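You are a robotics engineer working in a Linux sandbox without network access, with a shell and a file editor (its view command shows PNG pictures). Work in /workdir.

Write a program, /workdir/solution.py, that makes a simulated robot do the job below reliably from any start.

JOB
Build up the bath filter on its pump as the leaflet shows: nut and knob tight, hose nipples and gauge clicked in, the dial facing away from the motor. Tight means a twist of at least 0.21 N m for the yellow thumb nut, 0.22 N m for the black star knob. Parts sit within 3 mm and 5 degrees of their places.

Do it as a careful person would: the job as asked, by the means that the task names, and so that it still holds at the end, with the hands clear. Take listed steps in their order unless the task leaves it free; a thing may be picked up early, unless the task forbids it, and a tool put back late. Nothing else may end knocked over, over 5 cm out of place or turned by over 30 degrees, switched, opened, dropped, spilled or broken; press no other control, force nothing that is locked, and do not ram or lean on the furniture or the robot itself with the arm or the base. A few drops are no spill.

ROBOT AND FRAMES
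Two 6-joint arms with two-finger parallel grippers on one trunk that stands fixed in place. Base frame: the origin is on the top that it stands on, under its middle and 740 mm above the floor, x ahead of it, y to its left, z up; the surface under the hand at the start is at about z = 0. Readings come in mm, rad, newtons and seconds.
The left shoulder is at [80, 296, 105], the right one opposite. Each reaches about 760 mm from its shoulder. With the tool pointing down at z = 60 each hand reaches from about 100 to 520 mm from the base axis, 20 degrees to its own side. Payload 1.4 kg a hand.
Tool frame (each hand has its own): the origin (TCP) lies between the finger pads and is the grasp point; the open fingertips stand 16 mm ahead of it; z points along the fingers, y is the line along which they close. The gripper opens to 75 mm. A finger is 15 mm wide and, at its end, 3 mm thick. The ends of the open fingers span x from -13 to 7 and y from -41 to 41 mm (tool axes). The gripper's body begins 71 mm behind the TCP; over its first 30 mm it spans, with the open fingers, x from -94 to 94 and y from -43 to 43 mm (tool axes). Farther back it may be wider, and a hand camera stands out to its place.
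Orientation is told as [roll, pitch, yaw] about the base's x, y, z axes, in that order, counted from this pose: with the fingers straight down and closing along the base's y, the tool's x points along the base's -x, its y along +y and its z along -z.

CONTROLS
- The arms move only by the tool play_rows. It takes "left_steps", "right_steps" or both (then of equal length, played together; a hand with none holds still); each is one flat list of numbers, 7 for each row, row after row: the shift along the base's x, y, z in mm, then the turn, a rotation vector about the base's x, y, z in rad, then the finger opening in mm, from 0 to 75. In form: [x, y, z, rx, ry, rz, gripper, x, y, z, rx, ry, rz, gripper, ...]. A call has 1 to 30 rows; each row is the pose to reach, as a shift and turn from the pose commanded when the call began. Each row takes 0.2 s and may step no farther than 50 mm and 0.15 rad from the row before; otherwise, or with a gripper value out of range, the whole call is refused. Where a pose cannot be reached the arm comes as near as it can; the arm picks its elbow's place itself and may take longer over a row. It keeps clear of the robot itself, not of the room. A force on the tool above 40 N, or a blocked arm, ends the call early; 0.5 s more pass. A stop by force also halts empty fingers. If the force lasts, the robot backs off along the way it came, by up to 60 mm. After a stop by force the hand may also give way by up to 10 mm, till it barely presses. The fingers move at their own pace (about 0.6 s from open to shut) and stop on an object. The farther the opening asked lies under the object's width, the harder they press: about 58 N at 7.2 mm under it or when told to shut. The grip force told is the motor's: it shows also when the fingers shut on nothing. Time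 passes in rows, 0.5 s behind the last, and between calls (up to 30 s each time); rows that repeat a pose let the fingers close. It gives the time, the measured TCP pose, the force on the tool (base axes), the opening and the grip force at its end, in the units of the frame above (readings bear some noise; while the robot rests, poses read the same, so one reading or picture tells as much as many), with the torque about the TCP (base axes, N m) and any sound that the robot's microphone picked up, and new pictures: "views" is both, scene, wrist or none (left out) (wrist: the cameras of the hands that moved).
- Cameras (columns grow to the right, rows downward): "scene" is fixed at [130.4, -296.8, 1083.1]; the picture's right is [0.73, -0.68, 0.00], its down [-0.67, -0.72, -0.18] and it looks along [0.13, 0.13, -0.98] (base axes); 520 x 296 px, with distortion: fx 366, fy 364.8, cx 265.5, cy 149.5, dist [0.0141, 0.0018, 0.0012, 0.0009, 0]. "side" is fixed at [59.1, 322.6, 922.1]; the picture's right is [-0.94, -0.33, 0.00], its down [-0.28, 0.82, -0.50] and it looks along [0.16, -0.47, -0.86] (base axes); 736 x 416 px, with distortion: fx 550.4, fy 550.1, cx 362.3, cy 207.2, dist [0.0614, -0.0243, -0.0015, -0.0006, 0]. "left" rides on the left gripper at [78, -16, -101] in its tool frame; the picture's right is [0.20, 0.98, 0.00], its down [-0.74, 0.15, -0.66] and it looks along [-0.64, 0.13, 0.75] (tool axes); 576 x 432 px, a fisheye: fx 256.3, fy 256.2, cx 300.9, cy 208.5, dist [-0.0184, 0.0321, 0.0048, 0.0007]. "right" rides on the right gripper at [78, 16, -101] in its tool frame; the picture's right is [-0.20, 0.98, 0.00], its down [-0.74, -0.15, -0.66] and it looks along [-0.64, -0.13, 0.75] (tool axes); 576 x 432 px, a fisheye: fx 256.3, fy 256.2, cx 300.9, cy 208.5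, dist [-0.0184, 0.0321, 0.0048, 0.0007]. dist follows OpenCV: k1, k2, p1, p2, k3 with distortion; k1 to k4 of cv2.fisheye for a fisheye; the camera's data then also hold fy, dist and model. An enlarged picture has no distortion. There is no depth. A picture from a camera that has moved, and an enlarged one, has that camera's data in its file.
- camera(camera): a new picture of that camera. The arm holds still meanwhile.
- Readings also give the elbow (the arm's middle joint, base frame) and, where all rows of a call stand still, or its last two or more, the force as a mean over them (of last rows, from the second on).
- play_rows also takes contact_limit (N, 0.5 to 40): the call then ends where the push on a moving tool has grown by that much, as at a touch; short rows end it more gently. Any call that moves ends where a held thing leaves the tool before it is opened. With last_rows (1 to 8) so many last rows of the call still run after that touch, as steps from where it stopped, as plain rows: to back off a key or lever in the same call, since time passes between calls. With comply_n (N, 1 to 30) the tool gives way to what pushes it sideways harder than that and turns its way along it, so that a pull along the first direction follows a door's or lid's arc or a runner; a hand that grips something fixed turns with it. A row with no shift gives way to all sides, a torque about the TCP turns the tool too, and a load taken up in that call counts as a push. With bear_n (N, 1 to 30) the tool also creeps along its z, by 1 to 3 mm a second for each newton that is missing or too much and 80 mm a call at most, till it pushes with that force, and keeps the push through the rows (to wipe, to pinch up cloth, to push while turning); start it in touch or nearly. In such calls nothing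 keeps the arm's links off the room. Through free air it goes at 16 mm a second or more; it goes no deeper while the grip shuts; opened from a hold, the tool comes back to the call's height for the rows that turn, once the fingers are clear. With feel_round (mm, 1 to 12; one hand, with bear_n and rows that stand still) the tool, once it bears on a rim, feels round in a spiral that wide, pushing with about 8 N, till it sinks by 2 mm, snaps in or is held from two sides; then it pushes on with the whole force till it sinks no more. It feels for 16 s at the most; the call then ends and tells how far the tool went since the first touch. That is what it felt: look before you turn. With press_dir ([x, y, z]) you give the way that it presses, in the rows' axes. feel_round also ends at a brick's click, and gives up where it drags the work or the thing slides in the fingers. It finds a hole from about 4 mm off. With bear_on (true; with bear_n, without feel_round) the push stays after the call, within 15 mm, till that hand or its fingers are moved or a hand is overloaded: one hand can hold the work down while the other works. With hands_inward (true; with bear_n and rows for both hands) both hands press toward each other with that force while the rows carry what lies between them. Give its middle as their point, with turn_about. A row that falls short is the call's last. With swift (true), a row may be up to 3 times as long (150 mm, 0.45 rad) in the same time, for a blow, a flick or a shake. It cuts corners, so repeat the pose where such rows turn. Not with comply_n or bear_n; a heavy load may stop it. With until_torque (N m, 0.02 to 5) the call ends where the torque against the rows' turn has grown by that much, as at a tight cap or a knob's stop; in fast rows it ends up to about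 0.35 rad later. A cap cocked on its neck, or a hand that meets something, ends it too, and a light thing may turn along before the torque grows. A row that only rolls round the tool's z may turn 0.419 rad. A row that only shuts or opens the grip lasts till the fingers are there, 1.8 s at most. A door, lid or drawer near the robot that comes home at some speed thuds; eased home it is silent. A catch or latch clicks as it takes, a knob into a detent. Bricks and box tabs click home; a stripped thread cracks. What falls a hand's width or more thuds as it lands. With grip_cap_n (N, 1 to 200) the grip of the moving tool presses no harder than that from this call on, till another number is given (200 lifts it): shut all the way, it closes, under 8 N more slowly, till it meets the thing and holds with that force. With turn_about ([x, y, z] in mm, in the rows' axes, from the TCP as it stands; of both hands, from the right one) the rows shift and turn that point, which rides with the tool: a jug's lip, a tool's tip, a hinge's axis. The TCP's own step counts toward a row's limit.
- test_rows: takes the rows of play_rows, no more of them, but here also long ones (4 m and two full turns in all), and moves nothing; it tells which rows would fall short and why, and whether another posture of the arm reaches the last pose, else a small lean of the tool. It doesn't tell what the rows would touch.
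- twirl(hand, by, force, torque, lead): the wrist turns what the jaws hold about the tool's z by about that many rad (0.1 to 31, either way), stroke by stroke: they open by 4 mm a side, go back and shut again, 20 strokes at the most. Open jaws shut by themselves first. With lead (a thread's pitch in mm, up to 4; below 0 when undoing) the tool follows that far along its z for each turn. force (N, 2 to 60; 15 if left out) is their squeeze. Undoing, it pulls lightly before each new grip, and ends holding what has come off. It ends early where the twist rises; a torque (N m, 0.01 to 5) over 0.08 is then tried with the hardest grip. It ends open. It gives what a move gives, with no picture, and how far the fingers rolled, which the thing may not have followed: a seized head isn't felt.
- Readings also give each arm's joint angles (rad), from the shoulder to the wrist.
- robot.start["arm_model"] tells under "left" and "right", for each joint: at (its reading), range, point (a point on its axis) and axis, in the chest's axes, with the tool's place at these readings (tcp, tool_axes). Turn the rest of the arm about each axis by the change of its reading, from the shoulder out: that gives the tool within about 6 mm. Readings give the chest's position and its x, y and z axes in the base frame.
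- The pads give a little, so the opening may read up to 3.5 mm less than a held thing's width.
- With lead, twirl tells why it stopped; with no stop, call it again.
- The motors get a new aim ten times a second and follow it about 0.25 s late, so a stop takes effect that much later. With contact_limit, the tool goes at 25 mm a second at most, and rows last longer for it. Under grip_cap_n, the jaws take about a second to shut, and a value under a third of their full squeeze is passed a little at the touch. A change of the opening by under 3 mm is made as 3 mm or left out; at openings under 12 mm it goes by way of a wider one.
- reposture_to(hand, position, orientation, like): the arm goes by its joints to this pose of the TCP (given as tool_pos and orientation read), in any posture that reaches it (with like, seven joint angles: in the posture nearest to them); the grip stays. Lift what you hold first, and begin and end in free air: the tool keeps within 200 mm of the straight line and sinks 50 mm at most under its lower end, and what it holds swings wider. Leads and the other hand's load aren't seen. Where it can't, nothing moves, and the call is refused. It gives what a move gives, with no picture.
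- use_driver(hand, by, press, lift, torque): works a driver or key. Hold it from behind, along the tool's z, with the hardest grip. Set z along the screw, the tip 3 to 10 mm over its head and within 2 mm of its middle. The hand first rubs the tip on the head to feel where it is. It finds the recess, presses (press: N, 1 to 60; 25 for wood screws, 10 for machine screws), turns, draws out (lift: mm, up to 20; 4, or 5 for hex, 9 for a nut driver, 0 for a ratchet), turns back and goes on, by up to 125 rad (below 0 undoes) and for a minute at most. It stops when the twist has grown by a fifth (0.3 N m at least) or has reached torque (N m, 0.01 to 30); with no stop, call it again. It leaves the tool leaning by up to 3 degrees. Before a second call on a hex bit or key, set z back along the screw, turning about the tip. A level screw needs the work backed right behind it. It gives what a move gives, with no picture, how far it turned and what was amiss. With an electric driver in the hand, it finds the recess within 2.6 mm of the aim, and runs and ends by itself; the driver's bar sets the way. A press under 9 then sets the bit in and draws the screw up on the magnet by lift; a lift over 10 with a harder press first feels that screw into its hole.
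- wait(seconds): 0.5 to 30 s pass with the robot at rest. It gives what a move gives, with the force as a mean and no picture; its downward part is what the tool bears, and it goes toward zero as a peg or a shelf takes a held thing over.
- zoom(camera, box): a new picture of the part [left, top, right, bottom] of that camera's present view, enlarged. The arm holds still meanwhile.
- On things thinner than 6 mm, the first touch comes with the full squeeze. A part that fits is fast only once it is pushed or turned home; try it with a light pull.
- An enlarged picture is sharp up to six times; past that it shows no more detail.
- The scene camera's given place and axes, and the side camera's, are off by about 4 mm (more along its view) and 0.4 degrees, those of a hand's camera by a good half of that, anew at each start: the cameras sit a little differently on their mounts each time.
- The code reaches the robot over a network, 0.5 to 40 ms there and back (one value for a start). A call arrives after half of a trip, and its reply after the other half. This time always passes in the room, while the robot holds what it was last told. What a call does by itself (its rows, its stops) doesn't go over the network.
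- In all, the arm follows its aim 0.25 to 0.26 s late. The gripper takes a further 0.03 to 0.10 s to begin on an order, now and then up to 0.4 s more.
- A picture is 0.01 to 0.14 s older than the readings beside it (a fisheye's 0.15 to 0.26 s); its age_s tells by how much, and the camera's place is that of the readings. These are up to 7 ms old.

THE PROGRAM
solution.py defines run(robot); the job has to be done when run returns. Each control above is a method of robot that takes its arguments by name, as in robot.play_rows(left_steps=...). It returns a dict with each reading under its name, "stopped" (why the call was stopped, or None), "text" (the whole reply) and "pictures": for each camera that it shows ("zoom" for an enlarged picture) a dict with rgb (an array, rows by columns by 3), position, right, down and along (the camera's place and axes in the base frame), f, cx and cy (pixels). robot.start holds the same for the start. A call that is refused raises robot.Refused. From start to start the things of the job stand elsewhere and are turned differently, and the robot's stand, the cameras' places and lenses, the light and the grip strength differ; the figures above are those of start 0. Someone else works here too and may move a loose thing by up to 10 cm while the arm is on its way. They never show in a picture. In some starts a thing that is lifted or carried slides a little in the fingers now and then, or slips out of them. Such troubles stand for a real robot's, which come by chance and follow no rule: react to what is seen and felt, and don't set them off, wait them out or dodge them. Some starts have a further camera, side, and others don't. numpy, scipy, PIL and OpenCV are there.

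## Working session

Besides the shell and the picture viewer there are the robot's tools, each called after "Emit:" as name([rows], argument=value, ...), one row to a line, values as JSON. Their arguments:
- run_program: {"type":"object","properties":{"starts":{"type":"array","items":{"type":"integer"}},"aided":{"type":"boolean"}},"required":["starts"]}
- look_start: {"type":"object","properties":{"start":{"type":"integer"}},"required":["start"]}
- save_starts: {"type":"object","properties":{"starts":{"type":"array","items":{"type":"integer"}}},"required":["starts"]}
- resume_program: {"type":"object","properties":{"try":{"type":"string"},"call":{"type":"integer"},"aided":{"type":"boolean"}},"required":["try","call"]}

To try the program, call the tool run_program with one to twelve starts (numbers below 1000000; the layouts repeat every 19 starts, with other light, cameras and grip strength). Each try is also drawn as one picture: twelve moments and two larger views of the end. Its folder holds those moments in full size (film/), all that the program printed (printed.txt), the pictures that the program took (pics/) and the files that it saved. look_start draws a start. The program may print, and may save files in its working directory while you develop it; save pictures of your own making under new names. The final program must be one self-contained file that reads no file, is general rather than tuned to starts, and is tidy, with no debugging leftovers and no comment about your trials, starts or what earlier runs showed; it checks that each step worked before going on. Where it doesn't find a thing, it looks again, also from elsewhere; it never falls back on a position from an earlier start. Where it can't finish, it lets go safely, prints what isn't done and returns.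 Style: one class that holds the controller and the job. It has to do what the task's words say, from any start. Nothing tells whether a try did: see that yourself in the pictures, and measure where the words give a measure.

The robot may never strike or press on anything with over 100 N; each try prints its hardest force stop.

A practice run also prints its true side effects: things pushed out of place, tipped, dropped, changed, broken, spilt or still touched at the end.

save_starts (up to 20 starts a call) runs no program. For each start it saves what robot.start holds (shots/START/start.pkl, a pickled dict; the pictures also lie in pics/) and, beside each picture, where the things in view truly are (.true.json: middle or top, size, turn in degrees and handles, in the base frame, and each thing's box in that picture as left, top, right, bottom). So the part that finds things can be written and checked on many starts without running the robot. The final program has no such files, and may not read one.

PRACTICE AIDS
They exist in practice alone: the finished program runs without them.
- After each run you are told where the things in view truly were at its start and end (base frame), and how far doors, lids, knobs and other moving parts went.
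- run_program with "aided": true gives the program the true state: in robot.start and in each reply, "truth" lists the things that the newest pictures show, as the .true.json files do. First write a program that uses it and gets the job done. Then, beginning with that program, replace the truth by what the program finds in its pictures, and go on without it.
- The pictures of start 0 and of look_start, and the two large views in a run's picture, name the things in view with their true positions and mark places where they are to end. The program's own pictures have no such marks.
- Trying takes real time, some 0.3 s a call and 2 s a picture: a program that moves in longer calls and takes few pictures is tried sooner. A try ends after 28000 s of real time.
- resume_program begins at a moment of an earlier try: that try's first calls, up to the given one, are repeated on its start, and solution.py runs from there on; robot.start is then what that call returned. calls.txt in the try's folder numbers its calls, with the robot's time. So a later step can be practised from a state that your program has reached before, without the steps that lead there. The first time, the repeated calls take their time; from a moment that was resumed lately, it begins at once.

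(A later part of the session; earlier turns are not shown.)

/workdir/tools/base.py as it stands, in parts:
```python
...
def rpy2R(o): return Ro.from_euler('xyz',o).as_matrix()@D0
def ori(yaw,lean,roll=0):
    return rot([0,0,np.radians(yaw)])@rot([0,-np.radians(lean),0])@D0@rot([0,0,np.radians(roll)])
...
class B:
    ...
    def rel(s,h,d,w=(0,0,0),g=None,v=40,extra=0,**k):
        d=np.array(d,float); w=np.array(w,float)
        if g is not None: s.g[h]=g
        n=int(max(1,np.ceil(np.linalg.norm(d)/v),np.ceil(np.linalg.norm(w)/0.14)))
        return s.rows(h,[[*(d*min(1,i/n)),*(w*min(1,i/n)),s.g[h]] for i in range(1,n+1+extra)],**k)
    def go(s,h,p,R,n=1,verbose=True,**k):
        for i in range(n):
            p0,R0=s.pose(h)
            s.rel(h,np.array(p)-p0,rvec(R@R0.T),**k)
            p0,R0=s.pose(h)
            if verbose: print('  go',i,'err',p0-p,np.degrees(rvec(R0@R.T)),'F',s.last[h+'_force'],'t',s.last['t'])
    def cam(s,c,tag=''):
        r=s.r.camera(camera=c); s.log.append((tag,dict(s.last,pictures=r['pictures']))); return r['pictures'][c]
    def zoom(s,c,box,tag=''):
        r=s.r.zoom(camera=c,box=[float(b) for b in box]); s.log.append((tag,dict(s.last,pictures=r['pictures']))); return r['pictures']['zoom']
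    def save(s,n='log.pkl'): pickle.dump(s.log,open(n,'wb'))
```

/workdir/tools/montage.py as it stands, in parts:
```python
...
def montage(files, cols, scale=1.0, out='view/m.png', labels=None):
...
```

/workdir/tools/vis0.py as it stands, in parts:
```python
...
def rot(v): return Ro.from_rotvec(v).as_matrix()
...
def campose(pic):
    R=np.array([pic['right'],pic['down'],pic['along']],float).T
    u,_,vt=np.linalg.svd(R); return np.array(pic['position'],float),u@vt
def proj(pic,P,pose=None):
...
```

View /workdir/view/m2.png

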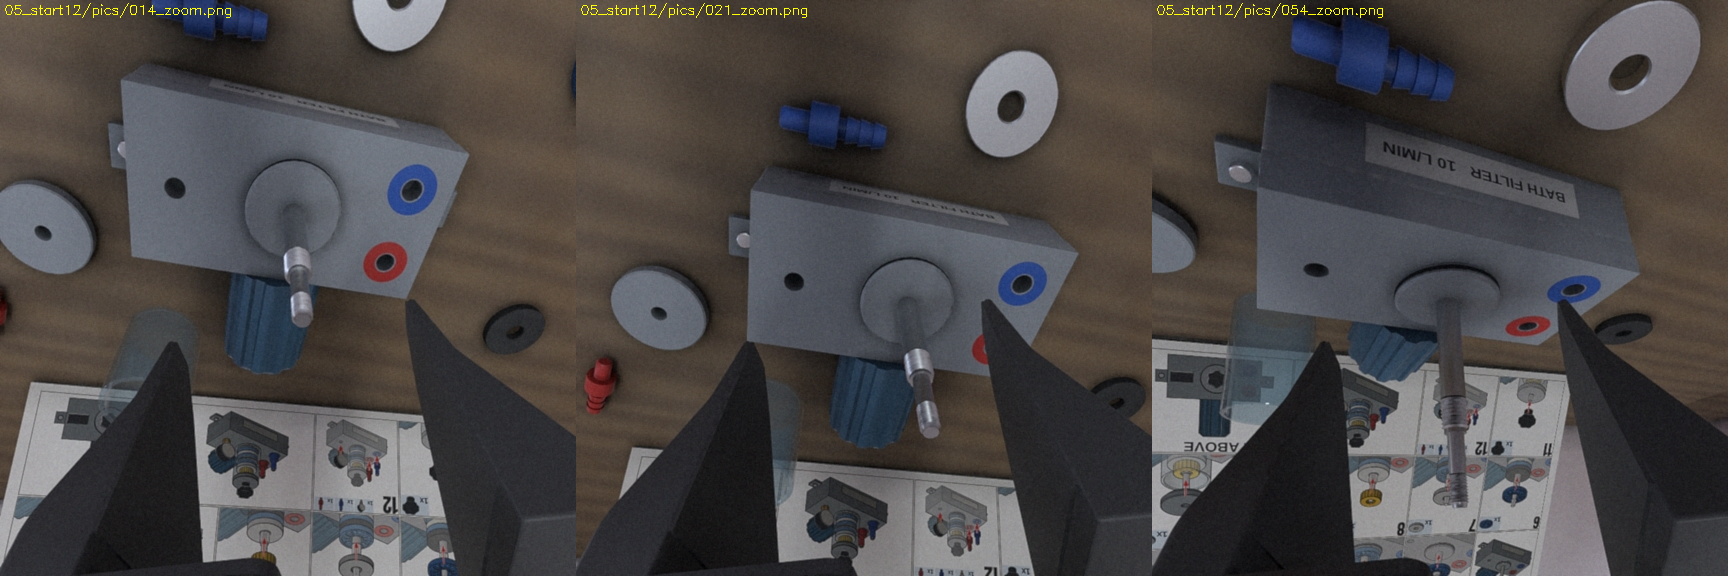

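```bash
cd /workdir; cat >> tools/base.py <<'E'
from vis0 import proj,campose
def toolcam(b,h):
    p,R=b.pose(h); s=1 if h=='right' else -1
    pic=dict(b.r.start['pictures'][h])
    p0=np.array(b.r.start[h+'_tool_pos']); R0=rpy2R(b.r.start[h+'_orientation']); c,Rc=campose(pic)
    return pic,(p+R@R0.T@(c-p0),R@R0.T@Rc)
def zoomat(b,cam,P,rad,tag=''):
    pic,pose=toolcam(b,cam) if cam in('left','right') else (b.r.start['pictures'][cam],None)
    P=np.array(P,float); c=(pose or campose(pic))[0]
    uv=proj(pic,P,pose)[0]; r=pic['f']*rad/np.linalg.norm(P-c); H,W=pic['rgb'].shape[:2]
    return b.zoom(cam,[max(0,uv[0]-r),max(0,uv[1]-r),min(W,uv[0]+r),min(H,uv[1]+r)],tag)
E
cat > solution.py <<'E'
import sys; sys.path.insert(0,'/workdir/tools')
from base import *
def run(robot):
    b=B(robot); h='right'
    b.go(h,[330,-330,230],ori(0,30),1,False)
    C=campose(robot.start['pictures']['scene'])[0]
    P=np.array([400,-520,340.])
    d=(P-C)/np.linalg.norm(P-C)
    z=np.cross([0,0,1],d); z/=np.linalg.norm(z)
    if z[0]<0: z=-z
    z=np.cross(d,np.cross([1,-0.5,0],d)); z/=np.linalg.norm(z)
    b.go(h,P,ori(-30,80),1,False)
    for name,R,g in (('x',np.c_[d,np.cross(z,d),z],75),('x',np.c_[d,np.cross(z,d),z],20),('y',np.c_[np.cross(d,z),d,z],20)):
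        b.go(h,P,R,2,True,g=g,extra=3)
        zoomat(b,'scene',P-z*80,130,name)
        zoomat(b,'scene',P-z*30,60,name)
    b.go(h,P,ori(-30,80),1,False,g=75)
    b.go(h,[330,-330,230],ori(0,30),1,False)
    pump=np.array([282,-195,60.])
    # backlash test
    p0=np.array([255,-208,200.]); R=ori(25,12)
    b.go(h,p0,R,2,False)
    for dd in ([0,0,0],[0,4,0],[0,4,0],[0,4,0],[0,-4,0],[0,-4,0],[0,-4,0],[4,0,0],[4,0,0],[4,0,0],[-4,0,0],[-4,0,0],[-4,0,0],[0,0,4],[0,0,4],[0,0,4],[0,0,-4],[0,0,-4],[0,0,-4]):
        b.rel(h,dd); zoomat(b,h,pump,95,'back')
    for (p,R) in [([278,-205,200],ori(23,20)),([278,-205,185],ori(23,5)),([278,-205,200],ori(23,20,50)),([278,-205,200],ori(23,20,-50)),([278,-195,190],ori(90,20)),([278,-195,190],ori(-40,20)),([330,-195,240],ori(20,25)),([360,-150,200],ori(20,15)),([380,-250,200],ori(20,15)),([200,-240,195],ori(23,10)),([330,-320,190],ori(90,25)),([300,-80,190],ori(-40,25)),([215,-230,200],ori(23,35)),([215,-230,150],ori(23,45))]:
        b.go(h,p,R,2,False)
        b.cam(h,'full'); zoomat(b,h,pump,100,'pose')
    zoomat(b,h,[282,-195,130],35,'rod'); zoomat(b,h,[282,-195,60],40,'ped')
    b.save()
E
```

```text
(no output)
```

Emit:
run_program(starts=[12])

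```text
start 12: the program ran to its end; ended at 70 s after 114 calls; force stops 0; side effects: none; picture: runs/006_start12/film.png
truly, at the start (base frame, mm): blue filter grid middle [317.0, 189.0, 4.0], turned 49.0 degrees; white filter disc middle [234.0, 88.0, 4.0], turned 102.0 degrees; blue filter grid middle [91.0, -128.0, 4.0], turned 2.0 degrees; black carbon disc middle [365.0, 1.0, 4.0], turned 90.0 degrees; blue filter grid middle [193.0, -38.0, 4.0], turned 47.0 degrees; steel press plate middle [189.0, -165.0, 4.0], turned -141.0 degrees; clear filter sleeve middle [422.0, -277.0, 40.0], turned 170.0 degrees; grey filter lid middle [340.0, -349.0, 7.0], turned 2.0 degrees; yellow thumb nut middle [100.0, -484.0, 7.0], turned 107.0 degrees; black star knob middle [162.0, -394.0, 15.0], turned -65.0 degrees; red hose nipple middle [416.0, -401.0, 9.0], turned 67.0 degrees; blue hose nipple middle [214.0, -252.0, 9.0], turned 175.0 degrees; pressure gauge middle [527.0, -516.0, 10.0], turned -72.0 degrees; filter leaflet middle [575.0, -175.0, 133.0], turned -88.0 degrees; fittings holder middle [278.0, -555.0, 12.0], turned -90.0 degrees; green lens middle [328.0, -713.0, 23.0], turned -90.0 degrees
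truly, at the end (base frame, mm): blue filter grid middle [317.0, 189.0, 4.0], turned 49.0 degrees; white filter disc middle [234.0, 88.0, 4.0], turned 102.0 degrees; blue filter grid middle [91.0, -128.0, 4.0], turned 2.0 degrees; black carbon disc middle [365.0, 1.0, 4.0], turned 90.0 degrees; blue filter grid middle [193.0, -38.0, 4.0], turned 47.0 degrees; steel press plate middle [189.0, -165.0, 4.0], turned -141.0 degrees; clear filter sleeve middle [422.0, -277.0, 40.0], turned 170.0 degrees; grey filter lid middle [340.0, -349.0, 7.0], turned 2.0 degrees; yellow thumb nut middle [100.0, -484.0, 7.0], turned 107.0 degrees; black star knob middle [162.0, -394.0, 15.0], turned -65.0 degrees; red hose nipple middle [416.0, -401.0, 9.0], turned 67.0 degrees; blue hose nipple middle [214.0, -252.0, 9.0], turned 175.0 degrees; pressure gauge middle [527.0, -516.0, 10.0], turned -72.0 degrees; fittings holder middle [278.0, -555.0, 12.0], turned -90.0 degrees; filter leaflet middle [575.0, -175.0, 133.0], turned -88.0 degrees
  go 0 err [1.4 0.  1. ] [ 0.27  0.17 -0.31] F [-0.3, 0.9, 1.4] t 6.1
  go 1 err [ 0.9  0.3 -0.3] [0.33 0.19 0.05] F [1.4, -0.7, 0.2] t 7.4
  go 0 err [-0.9  0.2  1.6] [ 0.03  0.24 -0.04] F [1.9, -1.1, -1.0] t 8.8
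  go 1 err [-0.9  0.2  1.6] [ 0.03  0.24 -0.04] F [1.4, -1.5, -1.8] t 9.5
  go 0 err [-1.2  0.4  2.6] [ 46.32 -12.23  36.44] F [-0.1, 1.0, 0.5] t 11.0
  go 1 err [-1.7  1.1  3.6] [38.01 -9.59 29.1 ] F [1.3, -1.7, -0.2] t 12.0
```

```bash
cd /workdir; cat > /tmp/a.py <<'E'
import sys; sys.path.insert(0,'/workdir/tools')
from vis0 import *; from base import rpy2R; from montage import montage
import pickle,glob
log=pickle.load(open(sorted(glob.glob('/workdir/runs/*_start12/log.pkl'))[-1],'rb'))
ims=[]
for t,l in log[:6]:
    pic=l['pictures']['zoom']; p=np.array(l['right_tool_pos']); R=rpy2R(l['right_orientation'])
    # rectify to tool plane, 4 px/mm
    k=4 if len(ims)%2==0 else 8
    zz,aa=np.meshgrid(np.arange(-880,120)/k,np.arange(-440,440)/k)
    P=p+zz.reshape(-1,1)*R[:,2]+aa.reshape(-1,1)*R[:,1 if t=='x' else 0]
    uv=proj(pic,P).astype(np.float32).reshape(*zz.shape,2)
    im=cv2.remap(pic['rgb'][:,:,::-1],uv[...,0],uv[...,1],cv2.INTER_CUBIC)
    im=(255*(im/255.)**0.6).astype(np.uint8).copy()
    for v in range(-220,40,20):
        cv2.line(im,(880+v*k,0),(880+v*k,880),(0,255,0),1); cv2.putText(im,str(v),(880+v*k,30),0,0.5,(0,255,255))
    for v in range(-100,101,20):
        cv2.line(im,(0,440+v*k),(1000,440+v*k),(0,255,0),1); cv2.putText(im,str(v),(0,440+v*k),0,0.5,(0,255,255))
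    ims.append(im)
montage([ims[i] for i in (0,3,4,5)],2,0.9,'view/m1.png')
E
python3 /tmp/a.py
```

```text
(no output)
```

View /workdir/view/m1.png

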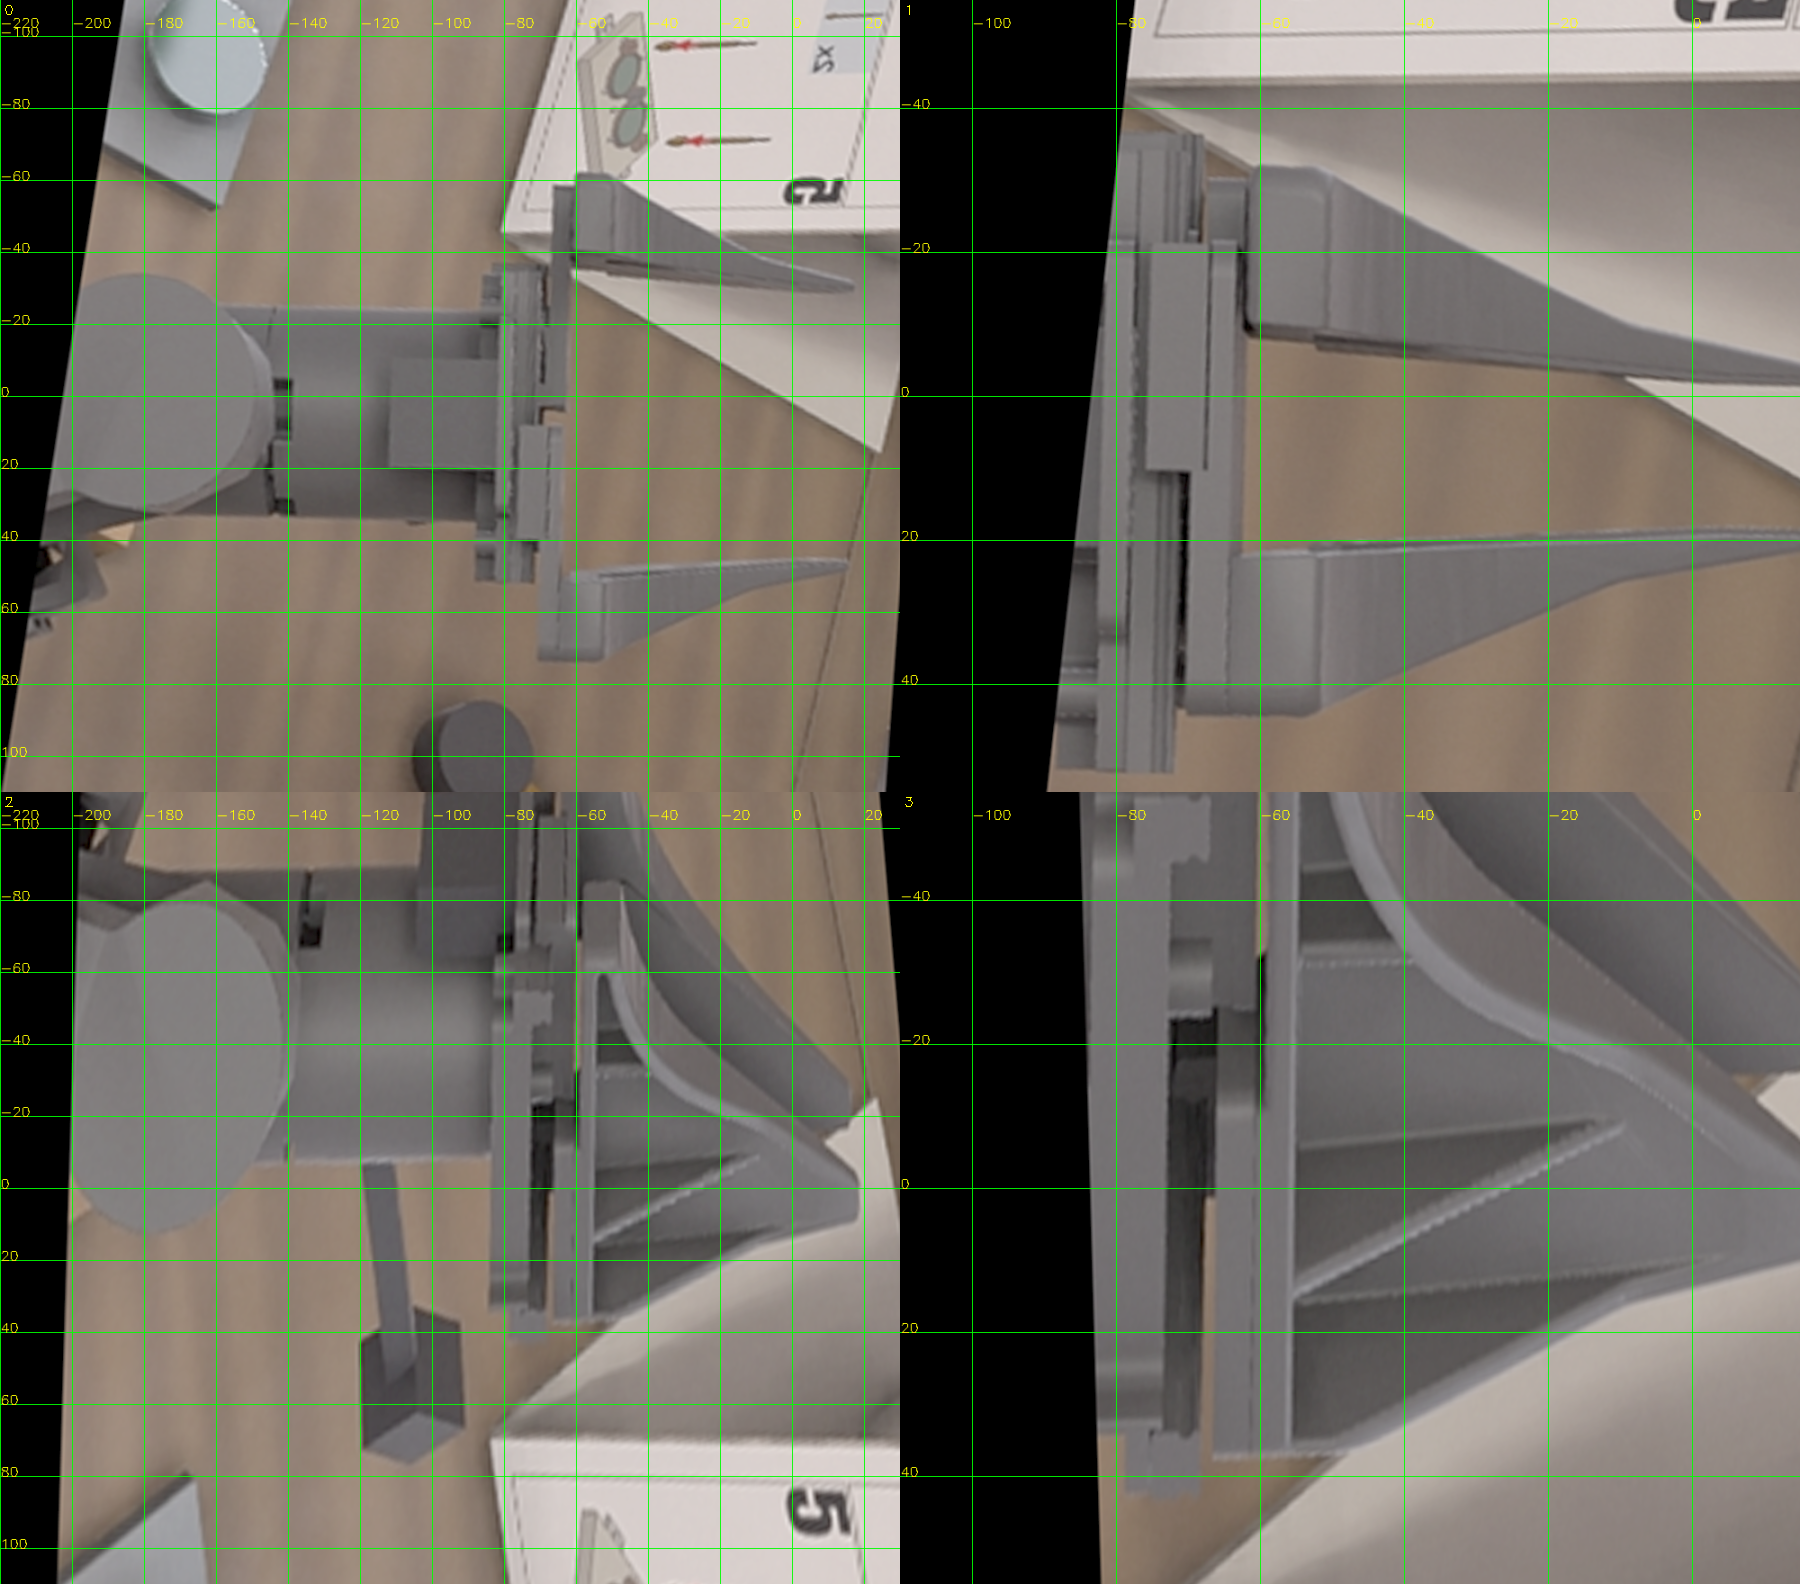

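```bash
cd /workdir
cat > tools/fit0.py <<'E'
import numpy as np, cv2
from vis0 import *
def feat(rgb,sig=0.8):
    a=cv2.GaussianBlur(rgb.astype(np.float32),(0,0),sig)
    l=a.mean(2); return np.dstack([l,1.5*(a[...,0]-a[...,2]),1.5*(a[...,1]-0.5*(a[...,0]+a[...,2]))])
def circle(c,r,n,a0=0,a1=2*np.pi):
    a=a0+(np.arange(n)+.5)/n*(a1-a0)
    return np.array(c,float)+r*np.c_[np.cos(a),np.sin(a),0*a],np.c_[-np.sin(a),np.cos(a),0*a]
def seg(a,b,n):
    a=np.array(a,float);b=np.array(b,float);t=(np.arange(n)[:,None]+.5)/n
    return a+t*(b-a),np.tile((b-a)/np.linalg.norm(b-a),(n,1))
def search(F,uv,nrm,r):
    s=np.arange(-r-2,r+2.01,max(.5,r/15)); tg=np.c_[-nrm[:,1],nrm[:,0]]
    pr=0
    for k in(-1.5,0,1.5):
        q=(uv[:,None]+s[None,:,None]*nrm[:,None]+k*tg[:,None]).astype(np.float32)
        pr=pr+cv2.remap(F,q[...,0],q[...,1],cv2.INTER_LINEAR,borderMode=cv2.BORDER_REPLICATE)/3
    g=np.linalg.norm(np.gradient(pr,s,axis=1),axis=2)
    sc=g*np.exp(-.5*(s/(r+.5))**2); sc[:,[0,-1]]=0
    pk=(g>=np.roll(g,1,1))&(g>=np.roll(g,-1,1)); sc*=pk
    i=np.clip(sc.argmax(1),1,len(s)-2); k=np.arange(len(uv)); a,b,c=g[k,i-1],g[k,i],g[k,i+1]
    off=s[i]+np.clip(.5*(a-c)/np.minimum(a-2*b+c,-1e-6),-1,1)*(s[1]-s[0])
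    H,W=F.shape[:2]; ok=(uv[:,0]>3)&(uv[:,0]<W-4)&(uv[:,1]>3)&(uv[:,1]<H-4)
    return off,b*ok
E
cat > /tmp/a.py <<'E'
import sys; sys.path.insert(0,'/workdir/tools')
from fit0 import *; from base import rpy2R; from montage import montage
import pickle,glob
from scipy.optimize import least_squares
np.set_printoptions(precision=2,suppress=True,linewidth=200)
log=pickle.load(open('/workdir/runs/006_start12/log.pkl','rb'))
L=[(t,l) for t,l in log if t in('back','pose','rod','ped')]
O=np.array([282.2,-195.6,0])
g0=np.array([21.1,55.2,13,0,-66,5.7,25,58,-42,42,-90,74,0,0.])
def model(g):
    parts=[circle([g[0],g[1],52],g[2],40),circle([-g[0],g[1],52],g[2],40),circle([g[3],g[4],52],g[5],30),circle([g[12],g[13],g[7]],g[6],50),
     seg([g[8],g[10],52],[g[8],g[11],52],30),seg([g[9],g[10],52],[g[9],g[11],52],30),seg([g[8],g[10],52],[g[9],g[10],52],20),seg([g[8],g[11],52],[g[9],g[11],52],20)]
    return np.vstack([p[0] for p in parts])+O,np.vstack([p[1] for p in parts])
def blob(pic,col,near):
    a=cv2.GaussianBlur(pic['rgb'].astype(np.float32),(0,0),1.5)
    m=(a[...,0]>1.9*a[...,1])&(a[...,0]>50) if col=='r' else (a[...,2]>1.7*a[...,1])&(a[...,2]>60)
    m=ndi.binary_fill_holes(m); n,lab,st,ce=cv2.connectedComponentsWithStats(m.astype(np.uint8))
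    k=[i for i in range(1,n) if st[i,4]>150]
    if not k: return None
    c=min((ce[i] for i in k),key=lambda c:np.linalg.norm(c-near))
    return c if np.linalg.norm(c-near)<60 else None
def pose(pic,d): c,R=campose(pic); return c+d[:3],rot(d[3:])@R
def corr(pic,F,d,g,r):
    P,T=model(g); uv=proj(pic,P,pose(pic,d)); t=proj(pic,P+.1*T,pose(pic,d))-uv; t/=np.linalg.norm(t,axis=1)[:,None]; n=np.c_[t[:,1],-t[:,0]]
    off,st=search(F,uv,n,r); return uv+off[:,None]*n,n,np.minimum(st/3,1)
L=L[:-2]
D=[];Fs=[]
for t,l in L:
    pic=l['pictures']['zoom']; F=feat(pic['rgb']); Fs.append(F); d=np.array([-3,-4,4,.012,.03,0])
    P=np.array([[21,55,52],[-21,55,52]])+O; uv=proj(pic,P,pose(pic,d)); B=[blob(pic,c,u) for c,u in zip('rb',uv)]; k=[i for i in(0,1) if B[i] is not None]
    d0=d.copy()
    d=least_squares(lambda x:np.r_[(proj(pic,P[k],pose(pic,x))-np.array([B[i] for i in k]).reshape(-1,2)).ravel(),(x-d0)/[3,3,3,.02,.02,.02]],d).x
    for r in(14,10,7,5):
        q,n,w=corr(pic,F,d,g0,r); P,_=model(g0)
        d=least_squares(lambda x:np.r_[w*((proj(pic,P,pose(pic,x))-q)*n).sum(1),(x-d0)/[5,5,5,.03,.03,.03]],d,loss='cauchy',f_scale=r/4).x
    D.append(d)
g=g0.copy(); D=np.array(D)
for r in(6,4,3,2,2):
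    C=[corr(l['pictures']['zoom'],F,d,g,r) for (t,l),F,d in zip(L,Fs,D)]
    def res(x):
        P,_=model(x[:14]); o=[]
        for i,((t,l),(q,n,w)) in enumerate(zip(L,C)):
            pic=l['pictures']['zoom']; o.append(w*((proj(pic,P,pose(pic,x[14+6*i:20+6*i]))-q)*n).sum(1))
        return np.r_[np.concatenate(o),1000*np.array([x[12],x[13],x[1]-x[4]-121.3])]
    from scipy.sparse import lil_matrix
    n=len(model(g)[0]); S=lil_matrix((n*len(L)+3,14+6*len(L))); S[:,:14]=1
    for i in range(len(L)): S[n*i:n*i+n,14+6*i:20+6*i]=1
    s=least_squares(res,np.r_[g,D.ravel()],loss='cauchy',f_scale=.5,x_scale='jac',max_nfev=15); g=s.x[:14]; D=s.x[14:].reshape(-1,6)
    print(g,np.median(np.abs(s.fun)))
ims=[]
for (t,l),d in zip(L,D):
    pic=l['pictures']['zoom']; im=pic['rgb'][:,:,::-1].copy()
    for u in proj(pic,model(g)[0],pose(pic,d)): cv2.circle(im,(int(u[0]+.5),int(u[1]+.5)),1,(0,255,0),-1)
    ims.append(im); c,R=campose(pic); p=np.array(l['right_tool_pos']); Rt=rpy2R(l['right_orientation'])
    print(t,p,'dTCP',c+d[:3]+rot(d[3:])@(p-c)-p,'rot',np.degrees(d[3:]),np.array(l['right_joint angles'])[[0,1,3,4,5,6]],l['right_force'])
montage([ims[0]]+ims[19:],5,0.6,'view/m1.png')
pickle.dump((L,D),open('/tmp/poses.pkl','wb'))
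E
time python3 /tmp/a.py
```

```text
[ 20.47  55.79  12.62  -0.1  -63.31   5.13  24.77  57.72 -41.96  41.64 -86.68  76.95  -0.    -0.  ] 0.11864495516013907
[ 20.21  56.05  12.46  -0.1  -61.47   5.06  24.73  57.76 -41.43  41.11 -84.51  77.    -0.     0.  ] 0.10689985352627751
[ 21.94  61.27  13.53  -0.11 -66.3    5.49  26.92  58.15 -44.96  44.62 -91.32  84.    -0.    -0.  ] 0.10644106682107934
[ 19.86  55.99  12.24  -0.09 -59.46   4.97  24.48  57.11 -40.69  40.39 -82.1   76.54  -0.    -0.  ] 0.10505926904487896
[ 21.72  61.9   13.38  -0.09 -64.34   5.44  26.6   56.41 -44.5   44.2  -89.11  84.38  -0.    -0.  ] 0.09716213093665349
back [ 255.7 -207.3  199.5] dTCP [-9.73 -1.11 12.22] rot [ 0.63  2.16 -0.32] [ 0.45 -0.18  1.68  1.45  1.58  0.01] [-2.0, -1.3, -2.5]
back [ 255.4 -204.1  200.4] dTCP [-9.91 -1.15 12.01] rot [ 0.37  2.2  -0.2 ] [ 0.46 -0.18  1.67  1.45  1.58  0.02] [-1.3, -2.2, -1.9]
back [ 254.6 -199.   200.3] dTCP [-9.29 -1.73 12.16] rot [ 0.32  2.21 -0.2 ] [ 0.48 -0.17  1.67  1.45  1.58  0.04] [-1.2, -1.1, -1.5]
back [ 254.5 -195.6  199.9] dTCP [-9.28 -1.8  12.17] rot [ 0.29  2.22 -0.19] [ 0.49 -0.17  1.66  1.45  1.58  0.05] [-1.9, -2.5, -2.3]
back [ 254.7 -198.2  199.7] dTCP [-9.96  0.3  12.04] rot [0.22 2.24 0.05] [ 0.48 -0.17  1.67  1.45  1.58  0.04] [1.7, 2.0, 2.6]
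back [ 255.2 -203.2  199.6] dTCP [-9.85  0.02 11.93] rot [0.29 2.21 0.08] [ 0.46 -0.18  1.67  1.45  1.58  0.03] [2.0, 2.6, 2.9]
back [ 254.8 -207.3  200.6] dTCP [-10.27  -0.07  11.72] rot [0.3  2.19 0.07] [ 0.45 -0.19  1.67  1.45  1.58  0.01] [0.6, 2.0, 0.5]
back [ 258.1 -207.6  200.1] dTCP [-10.34  -0.34  12.01] rot [0.37 2.14 0.07] [ 0.44 -0.18  1.67  1.45  1.58  0.  ] [-1.8, -0.1, -1.9]
back [ 262.1 -207.5  199.9] dTCP [-10.59   0.17  12.42] rot [0.38 2.07 0.06] [ 0.43 -0.16  1.66  1.45  1.58 -0.  ] [-3.9, -0.2, -2.2]
back [ 267.3 -207.4  200.1] dTCP [-11.17  -0.12  12.2 ] rot [0.41 2.09 0.07] [ 0.43 -0.14  1.64  1.44  1.58 -0.01] [-3.7, -1.3, -4.2]
back [ 263.8 -207.2  200.4] dTCP [-8.82 -1.19 11.76] rot [ 0.35  2.15 -0.23] [ 0.43 -0.16  1.65  1.44  1.58 -0.01] [2.6, 0.1, 2.0]
back [ 259.6 -207.4  200.2] dTCP [-8.78 -1.53 11.89] rot [ 0.37  2.17 -0.21] [ 0.44 -0.17  1.66  1.45  1.58 -0.  ] [2.8, 0.9, 2.5]
back [ 256.  -206.5  200.3] dTCP [-9.43 -1.09 11.94] rot [ 0.35  2.19 -0.21] [ 0.45 -0.18  1.67  1.45  1.58  0.01] [2.4, 0.9, 1.7]
back [ 254.8 -206.5  203.8] dTCP [-9.2  -1.24 11.19] rot [ 0.37  2.14 -0.23] [ 0.45 -0.18  1.66  1.46  1.58  0.01] [-1.1, -1.7, -3.3]
back [ 255.4 -206.6  207.3] dTCP [-10.11  -0.94  11.68] rot [ 0.37  2.17 -0.14] [ 0.45 -0.18  1.64  1.48  1.58  0.01] [-2.0, -0.5, -3.3]
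back [ 255.2 -206.5  211.5] dTCP [-9.1  -1.15 11.78] rot [ 0.4   2.15 -0.17] [ 0.45 -0.17  1.61  1.49  1.58  0.01] [-0.3, -1.3, -3.2]
back [ 255.6 -206.8  208.4] dTCP [-9.77 -0.83 12.48] rot [ 0.38  2.18 -0.15] [ 0.45 -0.17  1.63  1.48  1.58  0.01] [2.8, 1.3, 1.0]
back [ 255.1 -206.4  203.4] dTCP [-9.24 -0.88 12.9 ] rot [ 0.41  2.19 -0.15] [ 0.45 -0.18  1.65  1.46  1.58  0.01] [4.6, 1.9, 4.0]
back [ 254.8 -206.8  200. ] dTCP [-9.7  -0.58 12.46] rot [ 0.36  2.23 -0.14] [ 0.45 -0.18  1.67  1.45  1.58  0.01] [4.7, 1.5, 3.3]
pose [ 278.1 -205.7  199.8] dTCP [-10.32   0.     9.87] rot [0.35 2.16 0.23] [ 0.41 -0.24  1.73  1.3   1.58  0.01] [-0.8, -0.4, -1.4]
pose [ 278.8 -204.4  184.9] dTCP [-8.24  0.59 13.35] rot [ 0.5   2.11 -0.12] [ 0.41 -0.01  1.59  1.48  1.57  0.01] [1.3, 1.8, 1.5]
pose [ 277.5 -204.9  199.9] dTCP [-9.75  5.51 10.89] rot [0.58 1.91 0.22] [ 0.25 -0.29  1.79  1.3   1.52  0.73] [-2.3, 0.8, -1.9]
pose [ 278.2 -204.9  199.5] dTCP [-8.98 -3.83  7.36] rot [-0.15  1.44 -0.13] [ 0.57 -0.29  1.79  1.3   1.62 -0.71] [2.2, 0.7, 2.6]
pose [ 278.  -195.1  190. ] dTCP [-4.99 -4.66 10.46] rot [ 0.45  1.64 -0.24] [ 0.39 -0.14  1.68  1.47  1.25 -1.16] [-1.9, 0.5, -2.2]
pose [ 277.7 -194.6  190.6] dTCP [-8.42  6.04  9.51] rot [ 0.26  2.19 -0.27] [ 0.51 -0.14  1.68  1.48  1.9   1.19] [-0.7, -1.4, -2.1]
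pose [ 330.4 -195.2  240.2] dTCP [-9.28  0.15 10.21] rot [0.27 2.1  0.24] [ 0.38 -0.07  1.44  1.34  1.58  0.02] [1.6, -0.2, 1.1]
pose [ 359.5 -150.5  200.7] dTCP [-7.12  0.82 11.45] rot [0.24 2.04 0.02] [0.46 0.21 1.27 1.4  1.6  0.11] [-3.5, -1.9, -3.1]
pose [ 379.8 -250.7  200.2] dTCP [-6.34  0.94 12.15] rot [1.05 1.88 0.06] [ 0.15  0.18  1.32  1.4   1.52 -0.19] [3.7, 1.4, 3.1]
pose [ 200.5 -240.4  195.8] dTCP [-12.55  -0.49  10.66] rot [ 0.58  2.16 -0.14] [ 0.4  -0.4   1.84  1.52  1.57  0.  ] [-2.6, -1.0, -3.2]
pose [ 293.3 -297.6  191. ] dTCP [-4.98 -3.03 10.97] rot [ 1.65  1.46 -0.18] [-0.07 -0.14  1.67  1.53  1.22 -1.29] [-1.6, 2.3, -1.4]
pose [300.2 -87.1 187.1] dTCP [-5.54  6.03  8.29] rot [-0.62  2.5  -0.45] [0.82 0.18 1.37 1.53 2.   1.44] [0.6, 1.1, -1.3]
pose [ 214.5 -230.5  199.1] dTCP [-12.98  -1.25   5.04] rot [0.19 2.   0.67] [ 0.44 -0.72  2.05  1.21  1.6   0.03] [-0.3, 0.9, 2.1]
pose [ 215.5 -229.8  150.7] dTCP [-12.48  -1.99   1.87] rot [0.24 1.43 0.75] [ 0.44 -0.98  2.38  0.96  1.59  0.02] [0.2, -1.0, 1.4]
real	1m10.550s
user	1m22.286s
sys	0m3.841s
```

View /workdir/view/m1.png

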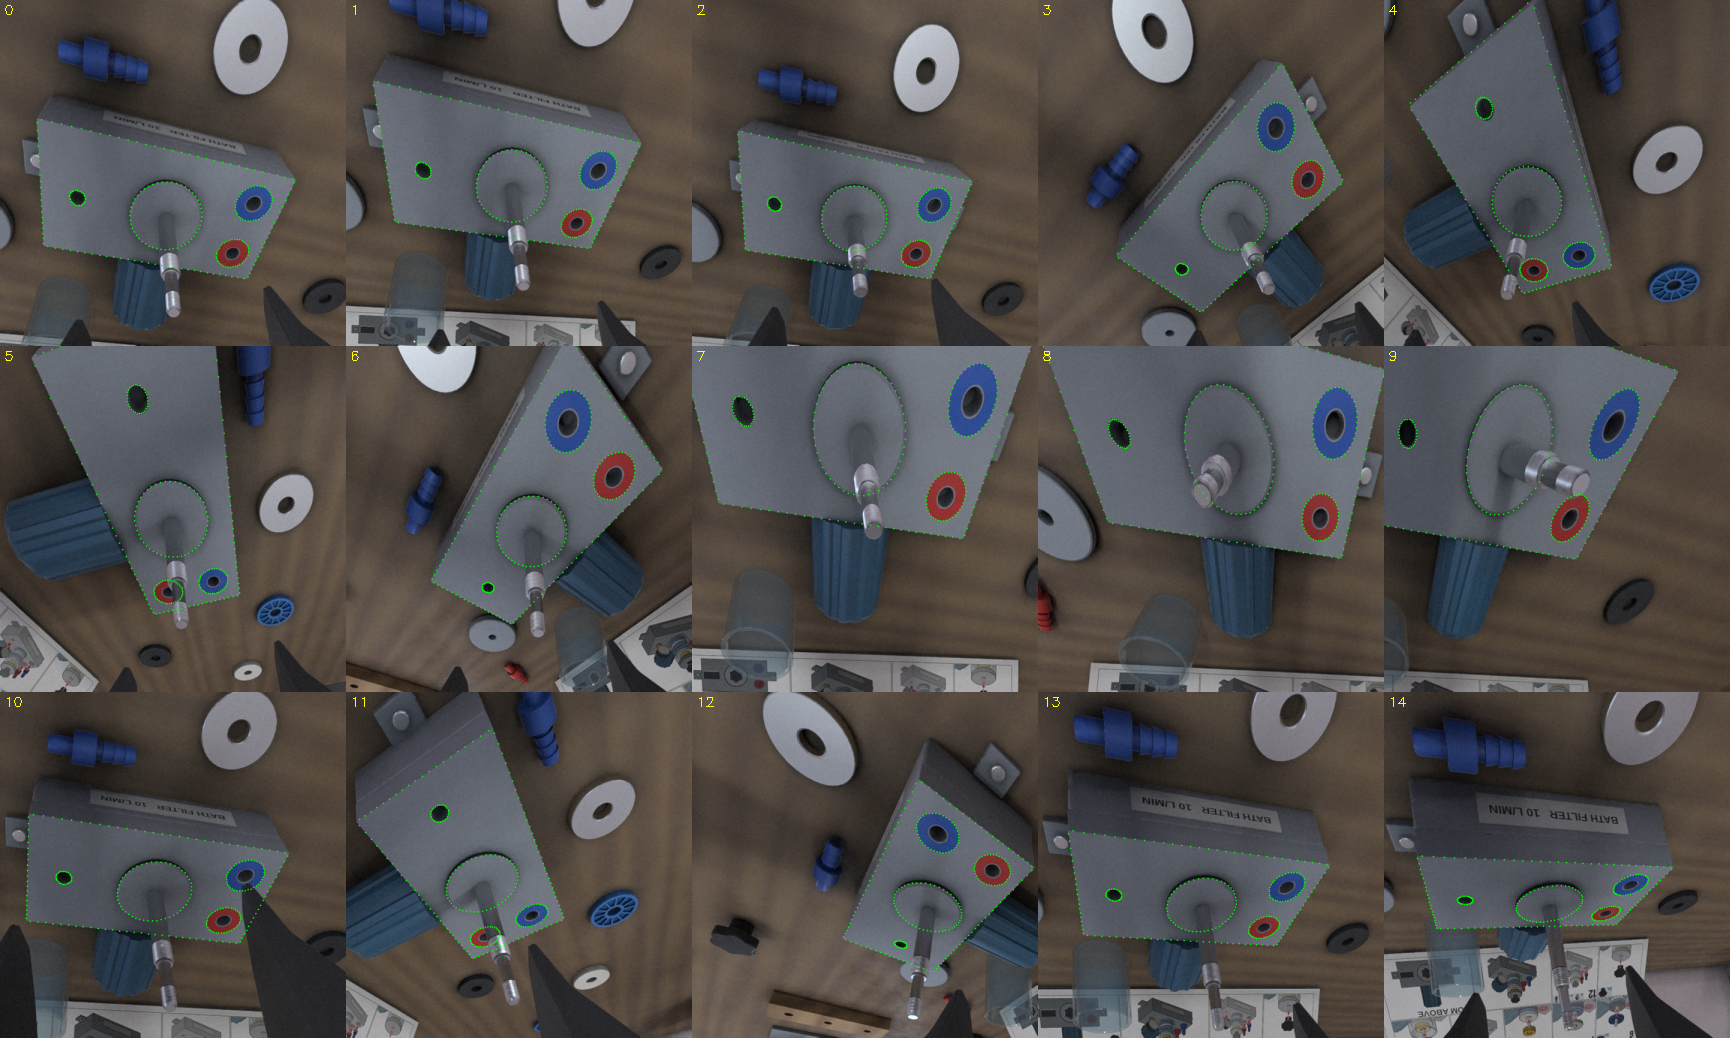

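```bash
cd /workdir; cat >> tools/fit0.py <<'E'
def bundle(resf,g,D,it=6,c=.5,prior=None):
    """resf(i,g,d)->residuals; Gauss-Newton with Cauchy weights"""
    g=g.copy(); D=D.copy(); ng=len(g); nd=D.shape[1]; N=ng+D.size
    for _ in range(it):
        H=np.zeros((N,N)); b=np.zeros(N); al=[]
        for i in range(len(D)):
            x=np.r_[g,D[i]]; r=resf(i,g,D[i]); al.append(r)
            J=np.array([(resf(i,(x+1e-4*e)[:ng],(x+1e-4*e)[ng:])-r)/1e-4 for e in np.eye(len(x))]).T
            w=1/(1+(r/c)**2); ix=np.r_[:ng,ng+nd*i:ng+nd*i+nd]
            H[np.ix_(ix,ix)]+=J.T@(w[:,None]*J); b[ix]+=J.T@(w*r)
        if prior:
            r=prior(g); J=np.array([(prior(g+1e-4*e)-r)/1e-4 for e in np.eye(ng)]).T
            H[:ng,:ng]+=J.T@J; b[:ng]+=J.T@r
        dx=-np.linalg.solve(H+1e-4*np.eye(N),b); g+=dx[:ng]; D+=dx[ng:].reshape(D.shape)
    return g,D,np.median(np.abs(np.concatenate(al)))
def pose(pic,d): c,R=campose(pic); return c+d[:3],rot(d[3:])@R
def corr(pic,F,ps,P,T,r):
    uv=proj(pic,P,ps); t=proj(pic,P+.1*T,ps)-uv; t/=np.linalg.norm(t,axis=1)[:,None]; n=np.c_[t[:,1],-t[:,0]]
    off,st=search(F,uv,n,r); return uv+off[:,None]*n,n,np.minimum(st/3,1)
E
cat > /tmp/a.py <<'E'
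import sys; sys.path.insert(0,'/workdir/tools')
from fit0 import *; from base import rpy2R; from montage import montage
import pickle,glob
np.set_printoptions(precision=2,suppress=True,linewidth=200)
log=pickle.load(open('/workdir/runs/006_start12/log.pkl','rb'))
L,D=pickle.load(open('/tmp/poses.pkl','rb'))
full=[l for t,l in log if t=='full']
O=np.array([282.2,-195.6,0])
g=np.array([21.72,61.9,13.38,-.09,-64.34,5.44,26.6,4.4,-44.5,44.2,-89.11,84.38]); k=.961; g*=k
for (t,l),d in zip(L,D):
    c,R=campose(l['pictures']['zoom']); o=O+[0,0,52]; d[:3]=o+(c+d[:3]-o)*k-c
g=np.r_[g,282.2,-197,52,0,22.5,6.5]
D[:,1]-=1.4
discs=np.array([[317,189,8],[234,88,8],[91,-128,8],[365,1,8],[193,-38,8],[189,-165,8.]])
def model(g,withd=True):
    parts=[circle([g[0],g[1],0],g[2],40),circle([-g[0],g[1],0],g[2],40),circle([g[3],g[4],0],g[5],30),circle([0,0,g[7]],g[6],50),
     seg([g[8],g[10],0],[g[8],g[11],0],30),seg([g[9],g[10],0],[g[9],g[11],0],30),seg([g[8],g[10],0],[g[9],g[10],0],20),seg([g[8],g[11],0],[g[9],g[11],0],20)]
    R=rot([0,0,g[15]]); P=np.vstack([p[0] for p in parts])@R.T+g[12:15]; T=np.vstack([p[1] for p in parts])@R.T
    dd=[circle(c,g[16],30) for c in discs]+[circle(c,g[17],10) for c in discs]
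    return np.vstack([P]+[p[0] for p in dd]),np.vstack([T]+[p[1] for p in dd])
views=[[l['pictures']['zoom']]+([full[i-19]['pictures']['right']] if i>=19 else []) for i,(t,l) in enumerate(L)]
Fs=[[feat(p['rgb']) for p in v] for v in views]
for r in(5,3,2,2):
    P,T=model(g)
    C=[[corr(p,F,pose(p,d),P,T,r) for p,F in zip(v,f)] for v,f,d in zip(views,Fs,D)]
    def res(i,g,d):
        P,_=model(g); return np.concatenate([w*((proj(p,P,pose(p,d))-q)*n).sum(1) for p,(q,n,w) in zip(views[i],C[i])])
    g,D,m=bundle(res,g,D,4); print(g,m)
for (t,l),d in zip(L,D):
    pic=l['pictures']['zoom'];c,R=campose(pic); p=np.array(l['right_tool_pos'])
    print(t,p,'dTCP',c+d[:3]+rot(d[3:])@(p-c)-p,'rot',np.degrees(d[3:]))
pickle.dump((L,D,g),open('/tmp/poses2.pkl','wb'))
# rod profile
ims=[]
for pic in [log[-2][1]['pictures']['zoom'],log[-1][1]['pictures']['zoom'],views[-1][0],views[-2][0]]:
    ps=pose(pic,D[-1] if len(ims)<3 else D[-2]); o=np.r_[g[12:14],0]; h=ps[0]-o; h[2]=0; h/=np.linalg.norm(h); s=np.cross([0,0,1],h)
    aa,zz=np.meshgrid(np.arange(-240,240)/8,170-np.arange(0,1000)/8)
    uv=proj(pic,o+aa.reshape(-1,1)*s+zz.reshape(-1,1)*[0,0,1],ps).astype(np.float32).reshape(*aa.shape,2)
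    im=cv2.remap(pic['rgb'][:,:,::-1],uv[...,0],uv[...,1],cv2.INTER_CUBIC); im=(255*(im/255.)**0.7).astype(np.uint8).copy()
    for z in range(50,170,10): cv2.line(im,(120,(170-z)*8),(170,(170-z)*8),(0,255,0)); cv2.putText(im,str(z),(80,(170-z)*8),0,.5,(0,255,255))
    for a in(-6,-4,4,6):
        for y in range(0,1000,40): cv2.line(im,(240+8*a,y),(240+8*a,y+6),(0,255,0))
    ims.append(im)
montage(ims,4,1,'view/m1.png')
E
time python3 /tmp/a.py | cut -c1-150 | grep -v '^back'
```

```text
[  20.87   59.73   12.85   -0.04  -61.54    5.22   25.37    3.96  -42.74   42.5   -85.35   81.35  282.22 -198.36   51.13   -0.     22.72    6.07] 0.09
[  20.91   59.87   12.88   -0.05  -61.64    5.23   25.39    3.9   -42.83   42.56  -85.48   81.55  282.54 -198.8    50.58   -0.     22.87    6.09] 0.08
[  20.94   59.95   12.9    -0.06  -61.7     5.24   25.42    3.86  -42.88   42.61  -85.56   81.65  282.6  -199.06   50.42   -0.     22.95    6.14] 0.07
[  20.96   60.02   12.91   -0.07  -61.76    5.24   25.45    3.85  -42.93   42.66  -85.63   81.74  282.69 -199.38   50.36   -0.     23.04    6.24] 0.07
pose [ 278.1 -205.7  199.8] dTCP [-5.82 -2.51  0.12] rot [0.5  2.1  0.13]
pose [ 278.8 -204.4  184.9] dTCP [-4.61 -2.2   3.1 ] rot [ 0.63  2.01 -0.24]
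pose [ 277.5 -204.9  199.9] dTCP [-6.19  0.52  0.66] rot [0.72 1.67 0.1 ]
pose [ 278.2 -204.9  199.5] dTCP [-4.18 -5.99 -1.03] rot [ 0.18  2.18 -0.06]
pose [ 278.  -195.1  190. ] dTCP [-2.92 -4.78  1.59] rot [ 0.55  1.95 -0.28]
pose [ 277.7 -194.6  190.6] dTCP [-4.89 -0.77  0.43] rot [ 0.37  2.26 -0.42]
pose [ 330.4 -195.2  240.2] dTCP [-6.34 -3.54 -0.63] rot [0.54 2.07 0.18]
pose [ 359.5 -150.5  200.7] dTCP [-5.45 -4.18  1.46] rot [ 0.4   2.07 -0.08]
pose [ 379.8 -250.7  200.2] dTCP [-5.19 -0.63  1.42] rot [ 1.25  2.06 -0.05]
pose [ 200.5 -240.4  195.8] dTCP [-5.66 -1.86  0.1 ] rot [ 0.73  2.09 -0.2 ]
pose [ 293.3 -297.6  191. ] dTCP [-3.38  0.64  1.93] rot [ 1.64  1.4  -0.27]
pose [300.2 -87.1 187.1] dTCP [-2.47 -4.48 -0.31] rot [-0.57  2.49 -0.59]
pose [ 214.5 -230.5  199.1] dTCP [-5.52 -2.3  -3.45] rot [0.29 2.02 0.52]
pose [ 215.5 -229.8  150.7] dTCP [-4.91 -2.77 -3.99] rot [0.31 1.43 0.57]
real	0m25.826s
user	0m22.647s
sys	0m3.893s
```

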